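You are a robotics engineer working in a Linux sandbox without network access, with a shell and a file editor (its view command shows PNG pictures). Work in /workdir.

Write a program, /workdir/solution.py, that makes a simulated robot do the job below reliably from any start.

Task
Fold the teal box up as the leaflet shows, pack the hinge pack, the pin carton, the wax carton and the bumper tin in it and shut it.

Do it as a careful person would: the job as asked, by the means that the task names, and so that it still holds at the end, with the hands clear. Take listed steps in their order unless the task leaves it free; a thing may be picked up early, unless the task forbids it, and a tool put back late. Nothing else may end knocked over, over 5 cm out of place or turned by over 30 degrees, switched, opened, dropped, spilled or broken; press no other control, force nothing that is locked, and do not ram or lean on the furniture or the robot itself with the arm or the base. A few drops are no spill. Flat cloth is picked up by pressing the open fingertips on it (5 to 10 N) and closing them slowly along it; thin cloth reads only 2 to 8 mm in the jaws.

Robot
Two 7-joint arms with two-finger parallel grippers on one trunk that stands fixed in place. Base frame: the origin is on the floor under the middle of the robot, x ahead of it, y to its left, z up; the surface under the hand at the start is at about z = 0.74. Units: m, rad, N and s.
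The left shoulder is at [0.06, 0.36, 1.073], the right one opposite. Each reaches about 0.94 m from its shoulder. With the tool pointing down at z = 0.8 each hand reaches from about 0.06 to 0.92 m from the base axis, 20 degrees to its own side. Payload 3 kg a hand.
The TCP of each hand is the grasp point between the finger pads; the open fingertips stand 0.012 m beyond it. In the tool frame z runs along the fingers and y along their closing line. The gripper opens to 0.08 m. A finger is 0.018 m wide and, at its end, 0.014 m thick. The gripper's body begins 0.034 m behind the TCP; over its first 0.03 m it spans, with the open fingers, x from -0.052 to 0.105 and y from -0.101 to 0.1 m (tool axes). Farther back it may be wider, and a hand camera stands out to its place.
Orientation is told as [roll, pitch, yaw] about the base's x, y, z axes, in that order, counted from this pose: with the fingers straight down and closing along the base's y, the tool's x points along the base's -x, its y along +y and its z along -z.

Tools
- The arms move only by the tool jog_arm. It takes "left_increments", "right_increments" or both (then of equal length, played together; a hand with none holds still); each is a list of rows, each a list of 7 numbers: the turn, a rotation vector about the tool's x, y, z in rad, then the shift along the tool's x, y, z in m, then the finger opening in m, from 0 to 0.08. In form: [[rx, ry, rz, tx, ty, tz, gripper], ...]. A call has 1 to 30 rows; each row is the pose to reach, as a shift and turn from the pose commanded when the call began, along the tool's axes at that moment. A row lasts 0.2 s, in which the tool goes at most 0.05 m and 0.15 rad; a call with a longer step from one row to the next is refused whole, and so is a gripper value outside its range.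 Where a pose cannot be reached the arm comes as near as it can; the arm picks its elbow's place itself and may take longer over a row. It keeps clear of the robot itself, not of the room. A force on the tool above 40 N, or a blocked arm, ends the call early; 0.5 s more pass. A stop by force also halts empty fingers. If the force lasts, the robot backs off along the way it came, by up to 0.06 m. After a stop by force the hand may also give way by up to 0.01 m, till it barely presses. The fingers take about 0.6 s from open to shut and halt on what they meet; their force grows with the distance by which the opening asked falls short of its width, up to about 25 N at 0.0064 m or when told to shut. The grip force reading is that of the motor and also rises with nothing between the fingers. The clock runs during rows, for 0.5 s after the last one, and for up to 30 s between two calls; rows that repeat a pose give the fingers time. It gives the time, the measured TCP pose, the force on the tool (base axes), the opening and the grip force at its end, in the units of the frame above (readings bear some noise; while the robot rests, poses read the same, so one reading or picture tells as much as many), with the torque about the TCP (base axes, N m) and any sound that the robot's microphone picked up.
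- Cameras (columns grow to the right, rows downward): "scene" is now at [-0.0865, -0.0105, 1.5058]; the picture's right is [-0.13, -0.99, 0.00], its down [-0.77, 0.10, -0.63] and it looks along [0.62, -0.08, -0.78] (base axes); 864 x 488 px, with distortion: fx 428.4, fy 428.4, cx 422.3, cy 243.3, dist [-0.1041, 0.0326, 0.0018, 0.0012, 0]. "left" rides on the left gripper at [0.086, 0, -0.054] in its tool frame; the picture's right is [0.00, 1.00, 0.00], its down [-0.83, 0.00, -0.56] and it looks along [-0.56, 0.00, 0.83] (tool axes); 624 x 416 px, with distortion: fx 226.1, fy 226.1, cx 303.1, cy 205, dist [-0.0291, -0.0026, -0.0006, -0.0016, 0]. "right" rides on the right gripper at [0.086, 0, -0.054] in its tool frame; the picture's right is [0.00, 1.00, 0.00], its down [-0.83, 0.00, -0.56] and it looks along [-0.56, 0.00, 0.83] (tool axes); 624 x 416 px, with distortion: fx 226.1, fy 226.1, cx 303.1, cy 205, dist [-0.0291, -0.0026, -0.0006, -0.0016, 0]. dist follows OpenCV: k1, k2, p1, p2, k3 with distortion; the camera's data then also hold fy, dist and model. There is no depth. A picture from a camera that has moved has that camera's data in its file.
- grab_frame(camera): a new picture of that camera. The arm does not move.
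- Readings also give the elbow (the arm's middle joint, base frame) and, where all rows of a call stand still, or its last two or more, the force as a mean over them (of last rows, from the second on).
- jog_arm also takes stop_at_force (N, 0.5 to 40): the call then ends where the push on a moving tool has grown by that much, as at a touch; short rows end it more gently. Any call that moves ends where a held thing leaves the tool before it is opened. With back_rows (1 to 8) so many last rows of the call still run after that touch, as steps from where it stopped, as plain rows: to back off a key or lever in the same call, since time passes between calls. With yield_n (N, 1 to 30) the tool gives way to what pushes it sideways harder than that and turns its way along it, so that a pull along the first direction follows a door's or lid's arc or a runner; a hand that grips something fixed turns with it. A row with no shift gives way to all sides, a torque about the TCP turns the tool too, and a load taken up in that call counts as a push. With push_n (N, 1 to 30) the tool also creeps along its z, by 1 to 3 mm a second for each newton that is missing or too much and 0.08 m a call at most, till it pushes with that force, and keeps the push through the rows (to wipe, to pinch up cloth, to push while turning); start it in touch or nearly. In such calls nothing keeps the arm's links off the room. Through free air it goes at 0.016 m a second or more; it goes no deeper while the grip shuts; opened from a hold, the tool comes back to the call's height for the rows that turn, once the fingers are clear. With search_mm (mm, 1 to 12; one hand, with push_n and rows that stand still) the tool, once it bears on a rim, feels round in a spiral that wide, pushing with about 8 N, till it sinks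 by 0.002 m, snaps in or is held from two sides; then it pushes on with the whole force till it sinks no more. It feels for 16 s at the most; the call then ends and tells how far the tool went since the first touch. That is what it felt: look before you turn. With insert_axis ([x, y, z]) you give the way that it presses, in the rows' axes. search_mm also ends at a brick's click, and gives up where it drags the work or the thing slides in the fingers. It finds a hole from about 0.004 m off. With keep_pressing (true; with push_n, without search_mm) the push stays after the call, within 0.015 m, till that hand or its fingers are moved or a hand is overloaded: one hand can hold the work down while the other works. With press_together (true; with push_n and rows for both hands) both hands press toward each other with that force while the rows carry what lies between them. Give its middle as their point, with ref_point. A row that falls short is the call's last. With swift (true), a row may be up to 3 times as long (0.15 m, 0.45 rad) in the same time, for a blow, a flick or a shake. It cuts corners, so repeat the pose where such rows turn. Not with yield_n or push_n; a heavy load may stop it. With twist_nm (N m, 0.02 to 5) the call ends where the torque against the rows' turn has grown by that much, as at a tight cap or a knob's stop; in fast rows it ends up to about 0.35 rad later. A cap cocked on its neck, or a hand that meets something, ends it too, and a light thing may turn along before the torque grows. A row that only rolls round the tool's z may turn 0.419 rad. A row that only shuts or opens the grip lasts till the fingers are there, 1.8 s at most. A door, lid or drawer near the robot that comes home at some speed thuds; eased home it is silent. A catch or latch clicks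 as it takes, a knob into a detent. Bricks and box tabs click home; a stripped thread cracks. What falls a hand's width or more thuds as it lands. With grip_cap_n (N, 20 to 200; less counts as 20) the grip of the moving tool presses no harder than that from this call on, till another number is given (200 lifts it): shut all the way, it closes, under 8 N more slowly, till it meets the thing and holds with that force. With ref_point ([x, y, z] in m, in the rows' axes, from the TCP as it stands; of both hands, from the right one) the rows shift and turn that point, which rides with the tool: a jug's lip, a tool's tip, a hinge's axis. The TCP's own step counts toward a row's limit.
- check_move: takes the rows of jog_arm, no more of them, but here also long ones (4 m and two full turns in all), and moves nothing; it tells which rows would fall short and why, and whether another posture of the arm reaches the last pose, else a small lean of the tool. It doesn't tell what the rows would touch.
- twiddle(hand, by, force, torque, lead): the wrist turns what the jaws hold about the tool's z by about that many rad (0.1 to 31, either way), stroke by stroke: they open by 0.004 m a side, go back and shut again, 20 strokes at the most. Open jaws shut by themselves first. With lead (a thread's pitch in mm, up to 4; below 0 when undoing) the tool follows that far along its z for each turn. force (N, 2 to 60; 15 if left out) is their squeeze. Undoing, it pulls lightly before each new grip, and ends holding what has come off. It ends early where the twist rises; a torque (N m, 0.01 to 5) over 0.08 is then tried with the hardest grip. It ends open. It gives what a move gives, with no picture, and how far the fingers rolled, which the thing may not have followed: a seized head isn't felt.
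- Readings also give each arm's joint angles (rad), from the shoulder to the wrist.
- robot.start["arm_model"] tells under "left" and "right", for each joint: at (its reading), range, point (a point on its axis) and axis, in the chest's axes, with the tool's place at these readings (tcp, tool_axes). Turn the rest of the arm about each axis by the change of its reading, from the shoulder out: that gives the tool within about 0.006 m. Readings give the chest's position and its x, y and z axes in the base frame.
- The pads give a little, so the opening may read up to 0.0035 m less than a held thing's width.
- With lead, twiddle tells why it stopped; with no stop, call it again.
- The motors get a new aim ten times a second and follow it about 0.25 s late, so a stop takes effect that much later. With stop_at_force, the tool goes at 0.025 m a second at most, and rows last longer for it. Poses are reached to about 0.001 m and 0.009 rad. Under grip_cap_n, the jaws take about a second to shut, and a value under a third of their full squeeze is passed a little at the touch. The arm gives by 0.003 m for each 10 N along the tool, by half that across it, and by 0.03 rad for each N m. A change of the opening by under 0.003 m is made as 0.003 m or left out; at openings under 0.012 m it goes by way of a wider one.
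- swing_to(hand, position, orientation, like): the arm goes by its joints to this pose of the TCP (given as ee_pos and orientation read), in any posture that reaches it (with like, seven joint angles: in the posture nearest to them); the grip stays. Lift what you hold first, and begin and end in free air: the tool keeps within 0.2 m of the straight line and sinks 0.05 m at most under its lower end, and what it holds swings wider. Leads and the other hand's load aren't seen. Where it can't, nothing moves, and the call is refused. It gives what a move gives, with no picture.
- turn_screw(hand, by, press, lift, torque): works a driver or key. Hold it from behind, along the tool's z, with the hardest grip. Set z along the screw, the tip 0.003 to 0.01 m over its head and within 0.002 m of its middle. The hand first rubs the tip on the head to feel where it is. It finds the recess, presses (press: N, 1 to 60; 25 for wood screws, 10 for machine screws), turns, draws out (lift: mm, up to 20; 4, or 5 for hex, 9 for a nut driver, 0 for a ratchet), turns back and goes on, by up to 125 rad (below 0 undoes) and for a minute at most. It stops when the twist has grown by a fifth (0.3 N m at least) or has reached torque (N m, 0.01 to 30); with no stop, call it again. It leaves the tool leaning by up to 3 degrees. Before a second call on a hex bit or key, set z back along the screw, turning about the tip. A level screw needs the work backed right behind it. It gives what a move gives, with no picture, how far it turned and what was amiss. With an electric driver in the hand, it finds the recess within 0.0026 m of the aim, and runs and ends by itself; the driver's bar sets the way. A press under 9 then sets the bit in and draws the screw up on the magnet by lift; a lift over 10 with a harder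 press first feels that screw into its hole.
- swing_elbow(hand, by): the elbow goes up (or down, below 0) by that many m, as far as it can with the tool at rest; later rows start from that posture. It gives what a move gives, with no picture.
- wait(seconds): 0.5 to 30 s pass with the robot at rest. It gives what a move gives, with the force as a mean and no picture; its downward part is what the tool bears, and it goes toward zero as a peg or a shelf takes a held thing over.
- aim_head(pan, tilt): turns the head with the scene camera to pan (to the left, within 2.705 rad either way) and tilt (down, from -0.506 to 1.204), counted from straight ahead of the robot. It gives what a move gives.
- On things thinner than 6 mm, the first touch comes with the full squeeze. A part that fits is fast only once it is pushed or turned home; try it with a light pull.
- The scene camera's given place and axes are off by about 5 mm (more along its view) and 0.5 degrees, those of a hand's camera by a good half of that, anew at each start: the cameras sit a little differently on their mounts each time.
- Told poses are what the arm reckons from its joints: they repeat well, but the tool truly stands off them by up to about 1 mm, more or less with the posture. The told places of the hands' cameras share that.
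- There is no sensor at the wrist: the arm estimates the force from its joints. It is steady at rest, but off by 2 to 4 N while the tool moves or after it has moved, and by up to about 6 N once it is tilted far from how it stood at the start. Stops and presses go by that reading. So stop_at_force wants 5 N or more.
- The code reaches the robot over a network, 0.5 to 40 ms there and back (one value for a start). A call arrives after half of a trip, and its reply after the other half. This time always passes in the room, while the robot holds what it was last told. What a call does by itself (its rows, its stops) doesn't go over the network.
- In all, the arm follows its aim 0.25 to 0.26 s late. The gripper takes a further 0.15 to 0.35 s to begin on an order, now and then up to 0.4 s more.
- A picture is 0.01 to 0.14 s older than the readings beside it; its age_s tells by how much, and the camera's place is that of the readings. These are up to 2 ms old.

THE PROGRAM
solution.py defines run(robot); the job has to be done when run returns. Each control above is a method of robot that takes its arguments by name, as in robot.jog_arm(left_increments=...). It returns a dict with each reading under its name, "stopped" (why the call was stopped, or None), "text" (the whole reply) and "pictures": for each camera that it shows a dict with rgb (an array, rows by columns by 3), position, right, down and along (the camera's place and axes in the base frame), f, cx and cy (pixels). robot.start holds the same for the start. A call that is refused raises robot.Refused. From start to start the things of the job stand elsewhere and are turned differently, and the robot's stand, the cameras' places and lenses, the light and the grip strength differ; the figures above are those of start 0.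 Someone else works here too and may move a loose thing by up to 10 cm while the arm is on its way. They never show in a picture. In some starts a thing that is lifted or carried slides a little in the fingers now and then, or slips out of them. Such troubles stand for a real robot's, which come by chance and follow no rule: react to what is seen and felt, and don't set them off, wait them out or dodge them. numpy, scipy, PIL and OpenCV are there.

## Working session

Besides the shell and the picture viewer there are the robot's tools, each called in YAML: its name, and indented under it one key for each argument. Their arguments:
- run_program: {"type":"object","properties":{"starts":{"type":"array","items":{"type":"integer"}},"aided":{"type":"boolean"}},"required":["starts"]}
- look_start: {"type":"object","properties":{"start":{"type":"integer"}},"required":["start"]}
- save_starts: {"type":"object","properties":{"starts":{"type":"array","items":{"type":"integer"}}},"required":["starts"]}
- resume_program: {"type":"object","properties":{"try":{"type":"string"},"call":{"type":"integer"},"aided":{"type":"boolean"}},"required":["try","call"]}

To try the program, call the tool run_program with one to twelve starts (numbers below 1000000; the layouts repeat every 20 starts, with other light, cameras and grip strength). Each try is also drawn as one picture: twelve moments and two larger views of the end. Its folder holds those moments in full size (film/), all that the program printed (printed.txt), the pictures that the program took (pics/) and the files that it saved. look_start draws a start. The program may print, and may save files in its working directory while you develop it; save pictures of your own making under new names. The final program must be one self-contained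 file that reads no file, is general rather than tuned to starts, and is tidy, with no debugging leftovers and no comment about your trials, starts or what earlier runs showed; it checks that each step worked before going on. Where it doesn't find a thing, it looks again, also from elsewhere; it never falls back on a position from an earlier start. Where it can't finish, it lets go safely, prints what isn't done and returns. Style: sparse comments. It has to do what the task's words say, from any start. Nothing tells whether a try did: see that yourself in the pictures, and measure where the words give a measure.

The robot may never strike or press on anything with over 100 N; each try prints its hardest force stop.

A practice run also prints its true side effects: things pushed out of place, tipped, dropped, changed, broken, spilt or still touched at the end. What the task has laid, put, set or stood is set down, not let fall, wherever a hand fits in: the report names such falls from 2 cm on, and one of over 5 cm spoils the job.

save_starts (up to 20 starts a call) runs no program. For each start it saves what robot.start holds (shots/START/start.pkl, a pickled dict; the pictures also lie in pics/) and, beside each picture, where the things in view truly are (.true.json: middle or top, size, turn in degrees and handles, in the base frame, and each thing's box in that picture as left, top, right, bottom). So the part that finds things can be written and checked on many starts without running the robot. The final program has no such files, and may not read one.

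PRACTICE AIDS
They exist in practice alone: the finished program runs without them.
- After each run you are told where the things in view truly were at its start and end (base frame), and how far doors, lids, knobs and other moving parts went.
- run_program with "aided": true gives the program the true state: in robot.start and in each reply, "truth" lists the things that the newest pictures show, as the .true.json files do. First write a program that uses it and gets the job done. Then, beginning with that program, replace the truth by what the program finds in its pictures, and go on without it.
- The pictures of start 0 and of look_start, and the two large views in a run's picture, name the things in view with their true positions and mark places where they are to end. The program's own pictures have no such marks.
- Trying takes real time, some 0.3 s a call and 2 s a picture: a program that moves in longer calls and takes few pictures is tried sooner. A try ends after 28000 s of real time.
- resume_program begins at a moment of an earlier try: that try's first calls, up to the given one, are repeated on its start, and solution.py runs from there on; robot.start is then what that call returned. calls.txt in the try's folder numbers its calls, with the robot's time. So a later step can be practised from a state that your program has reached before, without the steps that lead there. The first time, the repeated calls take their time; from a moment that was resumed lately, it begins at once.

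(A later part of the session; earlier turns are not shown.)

```bash
cd /workdir; ls; ls dev; ls runs | tail -20; cat dev/base.py
```

```text
dev
pics
runs
shots
solution.py
start0
base.py
close053.py
fold.py
kin.py
sheet.py
vis.py
034_start19
035_start19
036_start19
037_start19
038_start19
039_start19
040_start19
041_start19
042_start19
043_start19
044_start19
045_start19
046_start19
047_start19
048_start19
049_start19
050_start19
051_start19
052_start19
053_start19
import numpy as np
import cv2
from scipy.spatial.transform import Rotation as Rot

R0 = np.diag([-1.0, 1.0, -1.0])
D = np.pi / 180
def rz(a): return Rot.from_euler('z', a * D).as_matrix()
def rx(a): return Rot.from_euler('x', a * D).as_matrix()
def ry(a): return Rot.from_euler('y', a * D).as_matrix()
np.set_printoptions(precision=4, suppress=True, linewidth=200)

class Rig:
    def __init__(s, robot):
        s.r = robot
        s.last = robot.start
        s.cmd = {h: s.pose(h) for h in ('left', 'right')}
        s.grip = {h: robot.start[h + '_grip_width'] for h in ('left', 'right')}
        s.T = {}
        s.note(robot.start)
    def note(s, r):
        for t in r.get('truth', []) or []:
            s.T[t['name']] = t
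    def pose(s, h):
        return np.array(s.last[h + '_ee_pos']), Rot.from_euler('xyz', s.last[h + '_orientation']).as_matrix() @ R0
    def force(s, h):
        return np.array(s.last[h + '_force'])
    def move(s, step=0.04, turn=0.13, hold=0, opts=None, **paths):
        n = max(len(v) for v in paths.values()); s.moved = list(paths)
        cur = {h: (*s.cmd[h], s.grip[h]) for h in paths}
        seq = {h: [] for h in paths}
        for i in range(n):
            tg = {}
            k = 1
            for h, v in paths.items():
                p, R, g = v[min(i, len(v) - 1)]
                p = cur[h][0] if p is None else np.array(p, float)
                R = cur[h][1] if R is None else R
                g = cur[h][2] if g is None else g
                tg[h] = (p, R, g)
                k = max(k, int(np.ceil(np.linalg.norm(p - cur[h][0]) / step - 1e-6)), int(np.ceil(Rot.from_matrix(cur[h][1].T @ R).magnitude() / turn - 1e-6)))
            for h in paths:
                w = Rot.from_matrix(cur[h][1].T @ tg[h][1]).as_rotvec()
                for j in range(1, k + 1):
                    t = j / k
                    seq[h].append((cur[h][0] + t * (tg[h][0] - cur[h][0]), cur[h][1] @ Rot.from_rotvec(t * w).as_matrix(), tg[h][2]))
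                cur[h] = tg[h]
        for h in paths:
            seq[h] += [seq[h][-1]] * hold
        N = len(next(iter(seq.values())))
        for a in range(0, N, 30):
            kw = dict(opts or {})
            for h in paths:
                p0, Rc = s.cmd[h]
                kw[h + '_increments'] = [[*map(float, Rot.from_matrix(Rc.T @ R).as_rotvec()), *map(float, Rc.T @ (p - p0)), float(np.clip(g, 0, 0.08))] for p, R, g in seq[h][a:a + 30]]
            s.last = s.r.jog_arm(**kw)
            short = False
            for h in paths:
                p, R, g = seq[h][a:a + 30][-1]
                s.cmd[h] = (p, R); s.grip[h] = g
                q, Q = s.pose(h)
                if not s.last['stopped'] and 'push_n' not in kw and ('out of reach' in s.last['text'] or np.linalg.norm(q - p) > 0.014 or Rot.from_matrix(Q.T @ R).magnitude() > 0.06):
                    print('SHORT', h, q - p, Rot.from_matrix(Q.T @ R).magnitude(), s.extra()); short = True
            if s.last['stopped'] or short or 'push_n' in kw:
                if s.last['stopped']: print('STOPPED', s.last['stopped'][:160])
                for h in paths: s.cmd[h] = s.pose(h)
                return False
        return True
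    def probe(s, **paths):
        kw = {}
        for h, v in paths.items():
            p0, Rc = s.cmd[h]
            kw[h + '_increments'] = [[*map(float, Rot.from_matrix(Rc.T @ R).as_rotvec()), *map(float, Rc.T @ (p - p0)), float(g)] for p, R, g in v]
        return s.r.check_move(**kw)
    def extra(s):
        return [l for l in s.last['text'].split('\n') if not l.startswith(('stopped', 'stops so far', 'clock', 'left_', 'right_', 'chest', 'head', 'left joints', 'right joints'))]
    def show(s, tag=''):
        o = f"{tag} t={s.last['clock']}"
        for h in s.moved:
            p, R = s.pose(h)
            o += f" | {h[0]} p={np.round(s.B.T@(p-s.o)*1000,1)} e={np.round((p-s.cmd[h][0])*1000,1)} r={np.degrees(Rot.from_matrix(R.T@s.cmd[h][1]).magnitude()):.1f} F={s.last[h+'_force']} g={s.last[h+'_grip_width']}/{s.last[h+'_finger_force']}"
        print(o, s.extra() or '')
    def peek(s, cam='scene'):
        r = s.r.grab_frame(camera=cam)
        s.note(r)
        b = [t for t in r.get('truth', []) if t['name'] == 'teal box']
        print('   truth', [(t['centre'], t['yaw'], t['tilt']) for t in b], {t['name'][9:]: t['now'] for t in r.get('truth', []) if 'now' in t and abs(t['now']) > 0.5})
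        return r
    def frame(s):
        b = s.T['teal box']
        s.B = rz(b['yaw']); s.o = np.array([b['centre'][0], b['centre'][1], 0.74])
    def at(s, tip, Rb, g=None, off=(0, 0, 0.012)):
        R = s.B @ Rb @ R0
        return (s.o + s.B @ np.array(tip, float) - R @ np.array(off, float), R, g)

import builtins
_log = open('log.txt', 'w')
def print(*a, **k):
    builtins.print(*a, **k, file=_log, flush=True)
def angles(g, cam, keys):
    r = g.r.grab_frame(camera=cam); g.note(r)
    T = {t['name'][9:]: t for t in r.get('truth', [])}
    b = g.T['teal box']
    print('      ', b['centre'], b['yaw'], b['tilt'], {k: T[k]['now'] for k in keys if k in T})
FW = ['front wall', 'wall top', 'inner wall', 'left side', 'right side', 'left front ear']

MODEL = {'left': {'at': [0.20769, 0.09285, 0.1227, 2.10731, -0.01326, 0.94056, 0.33755], 'range': [[-2.86234, 2.86234], [-1.72788, 1.72788], [-2.86234, 2.86234], [0.10472, 3.03687], [-2.86234, 2.86234], [-0.57596, 3.12414], [-3.64774, 2.07694]], 'point': [[0.06, 0.36, 0.0], [0.06, 0.36, 0.0], [0.0887, 0.354, 0.3146], [0.1664, 0.3273, 0.307], [0.5055, 0.2092, 0.1479], [0.5055, 0.2092, 0.1479], [0.5887, 0.18, 0.0411]], 'axis': [[0.0, 0.0, -1.0], [0.2062, 0.9785, 0.0], [-0.0908, 0.0191, -0.9957], [0.3239, 0.946, -0.0114], [-0.763, 0.2683, 0.5881], [0.3313, 0.9435, -0.0006], [-0.0013, 0.0011, 1.0]], 'slides': [False, False, False, False, False, False, False], 'tcp': [0.5888, 0.1799, -0.0589], 'tool_axes': [[-1.0, 0.0002, -0.0013], [0.0002, 1.0, -0.0011], [0.0013, -0.0011, -1.0]]}, 'right': {'at': [0.09495, 0.0761, 0.02897, 2.06176, -0.00244, 1.00426, 0.12584], 'range': [[-2.86234, 2.86234], [-1.72788, 1.72788], [-2.86234, 2.86234], [0.10472, 3.03687], [-2.86234, 2.86234], [-0.57596, 3.12414], [-3.64774, 2.07694]], 'point': [[0.06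, -0.36, 0.0], [0.06, -0.36, 0.0], [0.0839, -0.3577, 0.3151], [0.1655, -0.3475, 0.3088], [0.5309, -0.3018, 0.1722], [0.5309, -0.3018, 0.1722], [0.6182, -0.2908, 0.0652]], 'axis': [[0.0, 0.0, 1.0], [-0.0948, 0.9955, 0.0], [0.0756, 0.0072, 0.9971], [-0.1235, 0.9923, 0.0022], [0.837, 0.1054, -0.537], [-0.1248, 0.9922, 0.0002], [-0.0004, 0.0001, -1.0]], 'slides': [False, False, False, False, False, False, False], 'tcp': [0.6181, -0.2908, -0.0348], 'tool_axes': [[-1.0, 0.0006, 0.0004], [0.0006, 1.0, 0.0001], [-0.0004, 0.0001, -1.0]]}}

class Arm:
    def __init__(s, m):
        s.m = m; s.lo, s.hi = np.array(m['range']).T
        s.ax = np.array(m['axis']); s.ax /= np.linalg.norm(s.ax, axis=1)[:, None]
    def fk(s, q):
        m = s.m; R = np.eye(3); t = np.array([0, 0, 1.073]); ax = []; pt = []
        for a, p, d in zip(s.ax, np.array(m['point']), q - np.array(m['at'])):
            ax.append(R @ a); pt.append(R @ p + t)
            Ri = Rot.from_rotvec(a * d).as_matrix()
            t = t + R @ (p - Ri @ p); R = R @ Ri
        return R @ np.array(m['tcp']) + t, R @ np.array(m['tool_axes']).T, np.array(ax), np.array(pt)
    def natural(s, p, R):
        b = np.array(s.m['point'][0]); az = np.arctan2(p[1] - b[1], p[0] - b[0]); best = None
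        for q7 in (-2.6, -0.8, 1.0):
            q = np.array([np.sign(s.ax[0][2]) * az, 0.3, 0, 2.0, 0, 1.0, q7])
            for k in range(50):
                P, Q, ax, pt = s.fk(q)
                e = np.r_[p - P, 0.3 * Rot.from_matrix(R @ Q.T).as_rotvec()]
                if np.linalg.norm(e) < 1e-4: break
                J = np.vstack([np.cross(ax, P - pt).T, 0.3 * ax.T]); J[:, 2] = 0
                d = J.T @ np.linalg.solve(J @ J.T + 1e-4 * np.eye(6), e)
                q = np.clip(q + d * min(1, 0.3 / max(1e-9, abs(d).max())), s.lo, s.hi)
            m = np.minimum(q - s.lo, s.hi - q).min() - 50 * np.linalg.norm(e)
            if best is None or m > best[1]: best = (q, m)
        return best
ARM = {h: Arm(MODEL[h]) for h in MODEL}
def swing(g, h, pose):
    p, R, gr = pose
    q, m = ARM[h].natural(p, R)
    g.last = g.r.swing_to(hand=h, position=[float(x) for x in p], orientation=[float(x) for x in Rot.from_matrix(R @ R0).as_euler('xyz')], like=[float(x) for x in q])
    g.cmd[h] = (np.array(p), R); g.moved = [h]
    print('swing', h, np.round(q, 2), round(m, 2), g.last[h + '_joint angles'], g.last['stopped'])
    if gr is not None and abs(gr - g.grip[h]) > 1e-4: g.move(**{h: [(None, None, gr)]})
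```

```bash
cd /workdir; cat dev/fold.py
```

```text
L = rz(-90); Q = rz(90); I = np.eye(3); H = rx(90)
def locate(g, cam='scene'):
    r = g.peek(cam); g.frame()
    T = {t['name']: t for t in r['truth']}
    return T

def drag(g):
    at = g.at
    g.move(right=[((0.45, -0.55, 0.95), rx(60) @ R0, 0.08)])
    for k in range(4):
        goal = np.array([0.475, -0.205, 0.74])
        if k and abs(g.o[1] - goal[1]) < 0.008: break
        goal[1] += 0.5 * (goal[1] - g.o[1])
        g.move(left=[at((0, 0.2, 0.1), L, 0.08), at((0, 0.2, 0.012), L)])
        g.move(left=[at((0, 0.2, 0.0015), L)], step=0.003)
        g.o = goal; g.B = rz(0)
        g.move(left=[at((0, 0.2, 0.0015), L)], step=0.01, turn=0.04)
        g.move(left=[at((0, 0.2, 0.05), L), at((0, 0.25, 0.25), L)])
        locate(g)

def tilted(g, s, pivot, rho, tip, Rb, grip=None, dz=0):
    Rr = ry(-s * rho); c = np.array([-s * pivot, 0, 0])
    return g.at(c + Rr @ (np.array(tip, float) - c) + [0, 0, dz], Rr @ Rb, grip)

def side(g, s, pivot, hinge=0.0965, v=0.04, r0=0.02, handle='inner', top=100, hold=0):
    at = g.at
    if handle == 'inner':
        tip = np.array([0, -0.15, 0.0015]); Rh = rx(11) @ H; back = np.array([0, -0.08, 0])
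        g.move(right=[at(tip + back + [0, 0, 0.1], H, 0.05), at(tip + back, H), at(tip, H)])
        g.move(right=[(None, None, 0)], hold=3)
        g.move(right=[at(tip + [0, 0, 0.03], Rh)], step=0.02)
    else:
        tip = np.array([0, -0.083, 0.022]); Rh = rx(4); back = np.array([0, 0, 0.07])
        g.move(right=[at(tip + back + [0, 0, 0.05], I, 0.05), at(tip, I)])
        g.move(right=[(None, None, 0)], hold=3)
        g.move(right=[at(tip + [0, 0, 0.015], Rh)], step=0.02)
    g.move(right=[tilted(g, s, pivot, a, tip, Rh, dz=0.02) for a in (15, 30, 45)], step=0.02); g.show('rolled')
    def P(th, rho=0, gr=None, r=r0, dz=0):
        k = pivot + hinge
        return at((s * (-pivot + k * np.cos(rho * D) + r * np.cos(th * D)), v, dz + k * np.sin(rho * D) + 0.0015 + r * np.sin(th * D)), ry(s * (90 - th)) @ L, gr)
    g.move(left=[P(60, 45, 0.08, 0.11, dz=0.02)]); g.peek('left')
    g.move(left=[P(60, 45, dz=0.02)], step=0.02)
    g.move(left=[(None, None, 0)], hold=3); g.show('clamp'); g.peek()
    g.move(right=[(None, None, 0.07)], hold=3)
    g.move(right=[tilted(g, s, pivot, 45, tip + back, Rh, dz=0.02)])
    g.move(left=[P(60, 45)] + [P(75 - a / 3, a) for a in np.arange(40, -1, -5)], step=0.015); g.show('down')
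    g.move(left=[P(a) for a in np.linspace(75, top, 6)], hold=1); g.show('rolled'); g.peek()
    if hold: g.r.wait(seconds=hold)
    g.move(left=[P(a) for a in np.linspace(top, 72, 5)] + [P(72, gr=0.08)], hold=4)
    g.move(left=[P(72, r=0.1), at((0, 0.25, 0.25), L)])
    locate(g)

def press(g, v, depth=0.004, u=0):
    at = g.at
    g.move(left=[at((u, v, 0.1), L, 0.08), at((u, v, 0.012), L)])
    g.move(left=[at((u, v, -depth), L)], step=0.003); g.show('press')

def unpress(g):
    p, R = g.cmd['left']
    g.move(left=[(p + [0, 0, 0.012], None, None)], step=0.004)
    g.move(left=[(p + [0, 0, 0.1], None, None)])

def crease_side(g, s, v=0.03, hinge=0.0965, r=0.034, z0=0.015, hand='right', R=Q):
    at = g.at
    def F(u, z): return at((s * (u + 0.014), v, z), R, 0)
    def A(th): return F(hinge + r * np.cos(th * D) + 0.0015 * np.sin(th * D), 0.0015 + r * np.sin(th * D) - 0.0015 * np.cos(th * D))
    mv = lambda pts, **k: g.move(**{hand: pts}, **k)
    mv([F(hinge + 0.05, 0.1), F(hinge + 0.05, z0)])
    mv([F(hinge + 0.03, z0), F(hinge + 0.005, r - 0.002)] + [A(a) for a in (95, 110, 125)], step=0.015)
    mv([A(a) for a in (135, 143)], step=0.005); g.show('creased')
    g.r.wait(seconds=8); g.peek()
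    mv([A(a) for a in (125, 110, 95)] + [F(hinge + 0.03, r), F(hinge + 0.03, 0.1)], step=0.015)
    g.cmd[hand] = g.pose(hand)

def ear(g, s, e, top=140, r=0.036):
    at = g.at
    def A(a, z=0.014, gap=0):
        d = np.array([-s * np.sin(a * D), e * np.cos(a * D)]); n = np.array([s * np.cos(a * D), e * np.sin(a * D)])
        k = np.clip(n / 0.3, -1, 1) * [0.009, 0.014]
        c = np.array([s * 0.098, e * 0.0833]) + r * d + n * (0.0015 + gap) + k
        return at((c[0], c[1], z), I, 0)
    g.move(right=[A(0, 0.08, 0.018), A(0, gap=0.018)])
    g.move(right=[A(a) for a in np.linspace(0, 60, 7)], step=0.015, hold=1); g.show('ear60'); g.peek()
    g.move(right=[A(a) for a in np.linspace(70, top, 8)], step=0.015, hold=1); g.show('ear')
    g.r.wait(seconds=8); g.peek()
    g.move(right=[A(a) for a in np.linspace(top, 65, 5)] + [A(65, 0.08)], step=0.02)

def air(g, s, hinge, v, anchor, tip, Rh, top=120, r=0.02, sag=0.0, hold=8):
    hp = np.array([s * hinge, v, 0.0015 - sag])
    def R_(rho, gr=None):
        Rr = ry(-s * rho)
        return g.at(anchor + Rr @ (tip - hp), Rr @ Rh, gr)
    def L_(rho, th, gr=None, r=r):
        a = rho + th
        return g.at(anchor + r * np.array([s * np.cos(a * D), 0, np.sin(a * D)]), ry(s * (90 - a)) @ L, gr)
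    g.move(right=[R_(0), R_(55)], step=0.03); g.show('rolled')
    g.move(left=[L_(55, 5, 0.08, 0.09)]); g.peek('left')
    g.move(left=[L_(55, 5)], step=0.02)
    g.move(left=[(None, None, 0)], hold=3); g.show('clamp'); g.peek()
    T = np.linspace(0, 1, 12)[1:]
    g.move(left=[L_(55 - 45 * t, 5 + (top - 5) * t) for t in T], right=[R_(55 - 45 * t) for t in T]); g.show('folded')
    g.r.wait(seconds=hold); g.peek()
    g.move(left=[L_(10, a) for a in np.linspace(top, 0.6 * top, 6)] + [L_(10, 0.6 * top, 0.06)], hold=3)
    g.move(left=[L_(10, 0.6 * top, r=0.09)]); g.peek()

def session(g):
    at = g.at
    tip = np.array([0, -0.15, 0.0015]); Rh = rx(11) @ H; back = np.array([0, -0.08, 0])
    g.move(right=[at(tip + back + [0, 0, 0.1], H, 0.05), at(tip + back, H), at(tip, H)])
    g.move(right=[(None, None, 0)], hold=3)
    g.move(right=[at(tip + [0, 0, 0.03], Rh), at(tip + [0, 0, 0.2], Rh)], step=0.02)
    air(g, -1, 0.0965, 0.04, np.array([-0.05, 0.08, 0.25]), tip, Rh, sag=0.008)
    air(g, 1, 0.0965, 0.04, np.array([0.02, 0.08, 0.25]), tip, Rh, sag=0.008)
    g.move(left=[at((0, 0.28, 0.3), L)])
    g.move(right=[at(tip + [0, 0, 0.15], Rh), at(tip + [0, 0, 0.03], Rh), at(tip, H)], step=0.02)
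    g.move(right=[(None, None, 0.05)], hold=3)
    g.move(right=[at(tip + back, H), at(tip + back + [0, 0, 0.15], H)])
    locate(g)

def ear(g, s, e, top=135, r=0.04, z=0.024, hand='right', y0=90, hold=8):
    at = g.at
    def A(a, z=z, gr=None, du=0):
        d = np.array([-s * np.sin(a * D), e * np.cos(a * D)])
        c = np.array([s * (0.0965 + du), e * 0.0833]) + r * d
        return at((c[0], c[1], z), rz(y0 + s * e * a), gr)
    mv = lambda pts, **k: g.move(**{hand: pts}, **k)
    mv([A(0, 0.075, 0.04, 0.004), A(0, du=0.004)])
    mv([A(0), A(0, gr=0)], hold=2); g.show('clamp')
    mv([A(a) for a in np.linspace(0, top, 20)], hold=1); g.show('ear')
    g.r.wait(seconds=hold); g.peek()
    mv([A(a) for a in np.linspace(top, 84, 8)] + [A(84, gr=0.02)], hold=2)
    mv([A(84, 0.075)])

def front(g, grab=0.0175):
    at = g.at
    def K(a, b, gr=None, t=grab):
        # a: wall angle, b: angle of the roll
        B = np.array([-0.0865 - 0.0525 * np.cos(a * D), 0.0015 + 0.0525 * np.sin(a * D)])
        p = B + (t + 0.0035) * np.array([-np.cos((a + b) * D), np.sin((a + b) * D)])
        return at((0, p[0], p[1]), rx(90 - a - b), gr)
    p, R, _ = K(0, 0, t=0.1)
    g.move(right=[(p + [0, 0, 0.1], R, 0.05), K(0, 0, t=0.1), K(0, 0)])
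    g.move(right=[(None, None, 0)], hold=2); g.show('clamp')
    g.move(right=[K(22 * t, 103 * t) for t in np.linspace(0, 1, 20)], hold=1); g.show('roll'); g.peek()
    g.r.wait(seconds=6)
    g.move(right=[K(22 + 48 * t, 103 - 43 * t) for t in np.linspace(0, 1, 9)], hold=1); g.show('wall'); g.peek()
    g.move(right=[K(a, 60) for a in np.linspace(70, 42, 6)] + [K(42, 60, 0.03)], hold=2)
    g.move(right=[K(42, 60, t=0.07)]); g.peek()
    def F(v, z, lean, gap=0.04):
        return at((0, v, z), rx(lean), gap, off=(0, gap / 2, 0.012))
    g.move(right=[F(-0.16, 0.12, 30), F(-0.15, 0.066, 30)])
    for w in [(-0.09, 0.066, 30), (-0.07, 0.063, 30), (-0.055, 0.057, 30), (-0.051, 0.038, 15), (-0.05, 0.02, 0)]:
        ok = g.move(right=[F(*w)], step=0.008, turn=0.06); g.show('fork'); g.peek()
        if not ok: return
    for gap in (0.03, 0.02, 0.013):
        g.move(right=[at((0, -0.089 + gap / 2, 0.02), I)]); g.move(right=[(None, None, gap)], hold=1); g.show('close')
    g.move(right=[at((0, -0.083, 0.02), I, 0)], hold=2); g.show('shut'); g.peek()
    g.move(right=[(None, None, 0.04)], hold=2)
    g.move(right=[at((0, -0.083, 0.1), I)]); g.peek('right'); g.peek()

def hold_ears(g, v=0.092):
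    at = g.at
    g.move(left=[at((0, v, 0.11), L, 0.08), at((0, v, 0.06), L)])
    for gap, z in ((0.08, 0.049), (0.074, 0.046), (0.068, 0.043), (0.064, 0.038)):
        g.move(left=[at((0, v, z), L, gap)], step=0.003, hold=1); g.show('ears'); g.peek('left')

def fork(g):
    at = g.at
    def F(v, z, lean, gap=0.04):
        return at((0, v, z), rx(lean), gap, off=(0, gap / 2, 0.012))
    for w in [(-0.09, 0.066, 30), (-0.07, 0.063, 30), (-0.057, 0.057, 30), (-0.054, 0.045, 20), (-0.052, 0.036, 10)]:
        ok = g.move(right=[F(*w)], step=0.008, turn=0.06); g.show('fork'); g.peek('right')
        if not ok: return
    for gap, z in ((0.032, 0.03), (0.024, 0.025), (0.016, 0.02), (0.01, 0.015)):
        g.move(right=[at((0, -0.0885 + gap / 2, z), rx(0), gap)], step=0.003, hold=2); g.show('close'); g.peek('right')
    for z in (0.008, 0.003):
        g.move(right=[at((0, -0.083, z), I)], step=0.002); g.show('palm'); g.peek('right')
    g.move(right=[at((0, -0.083, 0.008), I, 0.03)], hold=2); g.show('open'); g.peek('right')

def hold_side(g, s=1, v=0.05, lean=20):
    at = g.at; R = rx(-lean) @ L
    g.move(left=[at((s * 0.1, v + 0.02, 0.09), R, 0.04), at((s * 0.1, v, 0.018), R), at((s * 0.0965, v, 0.018), R)])
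    g.move(left=[(None, None, 0)], hold=3)
    g.move(left=[at((s * 0.0962, v, 0.014), R)], step=0.002); g.show('hold')

def front2(g, u=0.03, gap=0.04):
    at = g.at
    def O(a, b, lean, r=0.036):
        B = np.array([-0.0865 - 0.0491 * np.cos(a * D), 0.0015 + 0.0491 * np.sin(a * D)]); c = (a + b) * D
        p = B + r * np.array([-np.cos(c), np.sin(c)]) - 0.0015 * np.array([np.sin(c), np.cos(c)])
        return at((u, p[0], p[1]), rx(lean), gap, off=(0, gap / 2 + 0.014, 0.012))
    def F(v, z, lean, gap=gap):
        return at((u, v, z), rx(lean), gap, off=(0, gap / 2, 0.012))
    p, R, _ = O(-8, 0, 90)
    g.move(right=[(p + [0, -0.06, 0.15], R, gap), (p + [0, -0.06, 0], R, gap), (p, R, gap)])
    g.move(right=[O(a, 0, np.interp(a, [20, 90], [90, 45])) for a in np.linspace(0, 90, 13)], step=0.015); g.show('wall'); angles(g, 'right', FW)
    for b in (25, 45, 60):
        g.move(right=[O(90, b, 45 - b / 4)], step=0.005); g.show('b%d' % b); angles(g, 'right', FW)
    for v, z in ((-0.06, 0.06), (-0.057, 0.056), (-0.056, 0.052), (-0.056, 0.048), (-0.056, 0.044)):
        g.move(right=[F(v - 0.008, z + 0.003, 30), F(v, z + 0.002, 30), F(v - 0.008, z + 0.001, 30), F(v, z, 30)], step=0.004); g.show('wiggle'); angles(g, 'right', FW)

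LW = ['left lid wing', 'right lid wing', 'lid flap', 'lid', 'back wall']
def air2(g, d, hp, anchor, tip, rho0, rho1, Rl, top=120, r=0.022, hold=2):
    """d: outward direction of the panel, hp: point on its hinge."""
    d = np.array(d, float); ax = np.cross(d, [0, 0, 1]); hp = np.array(hp, float); anchor = np.array(anchor, float)
    T = lambda a: Rot.from_rotvec(ax * a * D).as_matrix()
    def R_(rho): return g.at(anchor + T(rho) @ (tip - hp), T(rho))
    def L_(a, gr=None, r=r): return g.at(anchor + r * T(a) @ d, T(a - 90) @ Rl, gr)
    g.move(right=[R_(0), R_(rho0)], step=0.03); g.show('rolled')
    g.move(left=[L_(rho0, 0.08, 0.09)]); angles(g, 'left', LW)
    g.move(left=[L_(rho0)], step=0.02)
    g.move(left=[(None, None, 0)], hold=3); g.show('clamp'); angles(g, 'left', LW)
    S = np.linspace(0, 1, 14)[1:]
    g.move(left=[L_(rho0 + (rho1 + top - rho0) * t) for t in S], right=[R_(rho0 + (rho1 - rho0) * t) for t in S]); g.show('folded')
    g.r.wait(seconds=hold); angles(g, 'left', LW); g.peek()
    g.move(left=[L_(rho1 + a) for a in np.linspace(top, 0.58 * top, 6)] + [L_(rho1 + 0.58 * top, 0.06)], hold=3)
    g.move(left=[L_(rho1 + 0.58 * top, r=0.09)]); angles(g, 'left', LW)

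def crease(g, d, hp, Rl, end=0.02, hold=8, inner=0.048, depth=0.004):
    d = np.array(d, float); ax = np.cross(d, [0, 0, 1]); hp = np.array(hp, float)
    T = lambda a: Rot.from_rotvec(ax * a * D).as_matrix()
    def P(lean, gap, z):
        c = hp - (inner + 0.0135) * d + [0, 0, z]
        return g.at(c + T(lean) @ d * (0.014 + gap / 2), T(lean) @ Rl, gap)
    g.move(left=[P(15, 0.08, 0.09), P(15, 0.08, 0.012)])
    g.move(left=[P(15, 0.08, 0.003 - depth)], step=0.003); g.show('pin'); angles(g, 'left', LW)
    G = np.arange(0.076, end - 1e-6, -0.004)
    for part in np.array_split(G, 4):
        g.move(left=[P(np.interp(x, [0.05, 0.08], [24, 15]), x, 0.003 - depth) for x in part], hold=1); g.show('crease'); angles(g, 'left', LW)
    g.r.wait(seconds=hold)
    g.move(left=[P(24, x, 0.003 - depth) for x in np.arange(end, 0.0641, 0.004)], hold=1); angles(g, 'left', LW)
    g.move(left=[P(24, 0.064, 0.012), P(24, 0.064, 0.09)]); angles(g, 'left', LW)

def unit(a): return np.array([0, np.cos(a * D), np.sin(a * D)])
def corner(th):
    return np.array([0, 0.0865, 0.0015]) + 0.0491 * unit(min(th, 90)) + 0.163 * unit(th)
def behind(g, K, th, beta, a=0.025, gap=0.08, off=0.0, u=0):
    tip = K - a * unit(th) + (0.0015 + off) * unit(th - 90) - gap / 2 * unit(beta - 90) + [u, 0, 0]
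    return g.at(tip, rx(beta - 90), gap)

def raise_back(g, tip):
    at = g.at; e = np.array([0, -0.088, 0])
    def tray(t): return at(e + rx(t) @ (tip - e) + [0, 0, 0.003 * min(1, t / 10)], rx(t))
    def K(t, th): return e + rx(t) @ (np.array([0, 0.0865, 0.0015]) - e) + 0.2121 * unit(th)
    g.move(left=[at((0, 0.36, 0.36), I, 0.08)])
    g.move(right=[tray(t) for t in np.linspace(0, 45, 8)]); angles(g, 'right', LW)
    g.move(left=[behind(g, K(45, 42), 42, 20, -0.06, off=0.025), behind(g, K(45, 42), 42, 20, 0.025, off=0.025)]); g.show('behind'); angles(g, 'left', LW)
    S = np.linspace(0, 1, 16)
    g.move(left=[behind(g, K(45 - 45 * t, 42 + 50 * t), 42 + 50 * t, 20 + 45 * t) for t in S], right=[tray(45 - 45 * t) for t in S]); g.show('up')
    g.r.wait(seconds=8); angles(g, 'left', LW); g.peek()
    g.move(left=[behind(g, K(0, th), th, th - 27) for th in np.linspace(90, 50, 8)] + [behind(g, K(0, 50), 50, 23, -0.06, off=0.01)]); angles(g, 'left', LW)

def tip_back(g, tip, top=90, hold=8):
    at = g.at; e = np.array([0, 0.0865, 0.0015])
    def tray(t): return at(e + rx(-t) @ (tip - e) + [0, 0, 0.001 * min(1, t / 10)], rx(-t))
    for t0 in range(0, top, 15):
        g.move(right=[tray(t) for t in np.linspace(t0, t0 + 15, 4)[1:]]); g.show('t%d' % (t0 + 15)); print(g.last['right_ft_torque']); angles(g, 'right', LW + ['front wall', 'left back ear', 'right back ear', 'right side'])
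    g.r.wait(seconds=hold); g.peek()
    g.move(right=[tray(t) for t in np.linspace(top, 0, 19)]); angles(g, 'right', LW)

def vee(g, th, phi, a=0.02, c=0.02, u=0):
    K = corner(th)
    b = K - a * unit(th) + 0.0015 * unit(th - 90); f = K + c * unit(th + phi) + 0.0015 * unit(th + phi - 90)
    e = b - f
    return g.at((b + f) / 2 + [u, 0, 0], rx(np.degrees(np.arctan2(e[2], e[1]))), np.linalg.norm(e))

def squeeze_pose(g, s, th, back, w, gr=0, sa=0.128, d=0.028, lean=30, out=0):
    P = np.array([0, 0.0865, 0.0015]) + 0.0491 * unit(back) + sa * unit(th) + (d * np.sin(w * D) - 0.0015 * np.cos(w * D)) * unit(th + 90)
    P[0] = s * (0.0922 + d * np.cos(w * D) + 0.0015 * np.sin(w * D) + out)
    return g.at(P, ry(s * lean) @ rz(180 if s > 0 else 0), gr, off=(-0.009, 0, 0.012))

ITEMS = {'hinge pack': (0.046, 0.03, 0.038), 'pin carton': (0.038, 0.036, -0.04), 'wax carton': (0.028, -0.04, -0.028), 'bumper tin': (0.044, -0.034, 0.048)}
PARK = dict(left=(0.42, 0.3, 1.12), right=(0.42, -0.5, 1.05))
def pack(g, name, h, xy, yaw):
    w, u, v = ITEMS[name]; at = g.at
    mid = -60 if h == 'left' else 60
    yaw = (yaw - mid + 90) % 180 - 90 + mid
    R = rz(yaw) @ R0; p = np.array([*xy, 0.74 + 0.02])
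    mv = lambda pts, **k: g.move(**{h: pts}, **k)
    swing(g, h, (p + [0, 0, 0.2], R, w + 0.025))
    mv([(p + [0, 0, 0.03], R, None)]); g.r.wait(seconds=0.5); g.show('above')
    mv([(p, R, None)], step=0.015)
    mv([(None, None, 0)], hold=6, opts=dict(grip_cap_n=20)); g.show('grip')
    mv([(p + [0, 0, 0.03], R, None)]); g.show('lifted')
    Rb = L if h == 'left' else Q
    mv([(p + [0, 0, 0.2], R, None), at((u, v, 0.22), Rb), at((u, v, 0.03), Rb)])
    mv([at((u, v, 0.0115), Rb)], step=0.006); g.show('set')
    mv([(None, None, w + 0.006)], hold=3)
    mv([at((u, v, 0.22), Rb)]); g.peek(h)

def lidpt(th, s, back=None, off=0.0015):
    back = min(90, 36.5 + (th - 45) * 0.87) if back is None else back
    return np.array([0, 0.0865, 0.0015]) + 0.0491 * unit(back) + s * unit(th) + off * unit(th - 90)
def push_lid(g, th, s, lam, off=0.0015, u=0):
    return g.at(lidpt(th, s, off=off) + [u, 0, 0], rx(-lam), 0.08, off=(0, -0.054, 0.012))
def saddle(g, th, lam, gapv=0.0, u=0, dz=0):
    v1 = 0.088 + gapv - 0.08 * np.cos(lam * D)
    z1 = 0.0506 + 0.0015 / np.cos((180 - th) * D) + (0.0865 - v1) * np.tan((180 - th) * D) + dz
    return g.at((u, v1, z1), rx(-lam), 0.08, off=(0, -0.04, 0.012))
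def push_flap(g, th, phi, c, lean=35, off=0.0015, u=0, gap=0.03):
    P = lidpt(th, 0.163, off=0) + c * unit(th + phi) + off * unit(th + phi - 90) + [u, 0, 0]
    return g.at(P, rx(lean), gap, off=(0, gap / 2 + 0.014, 0.012))
```

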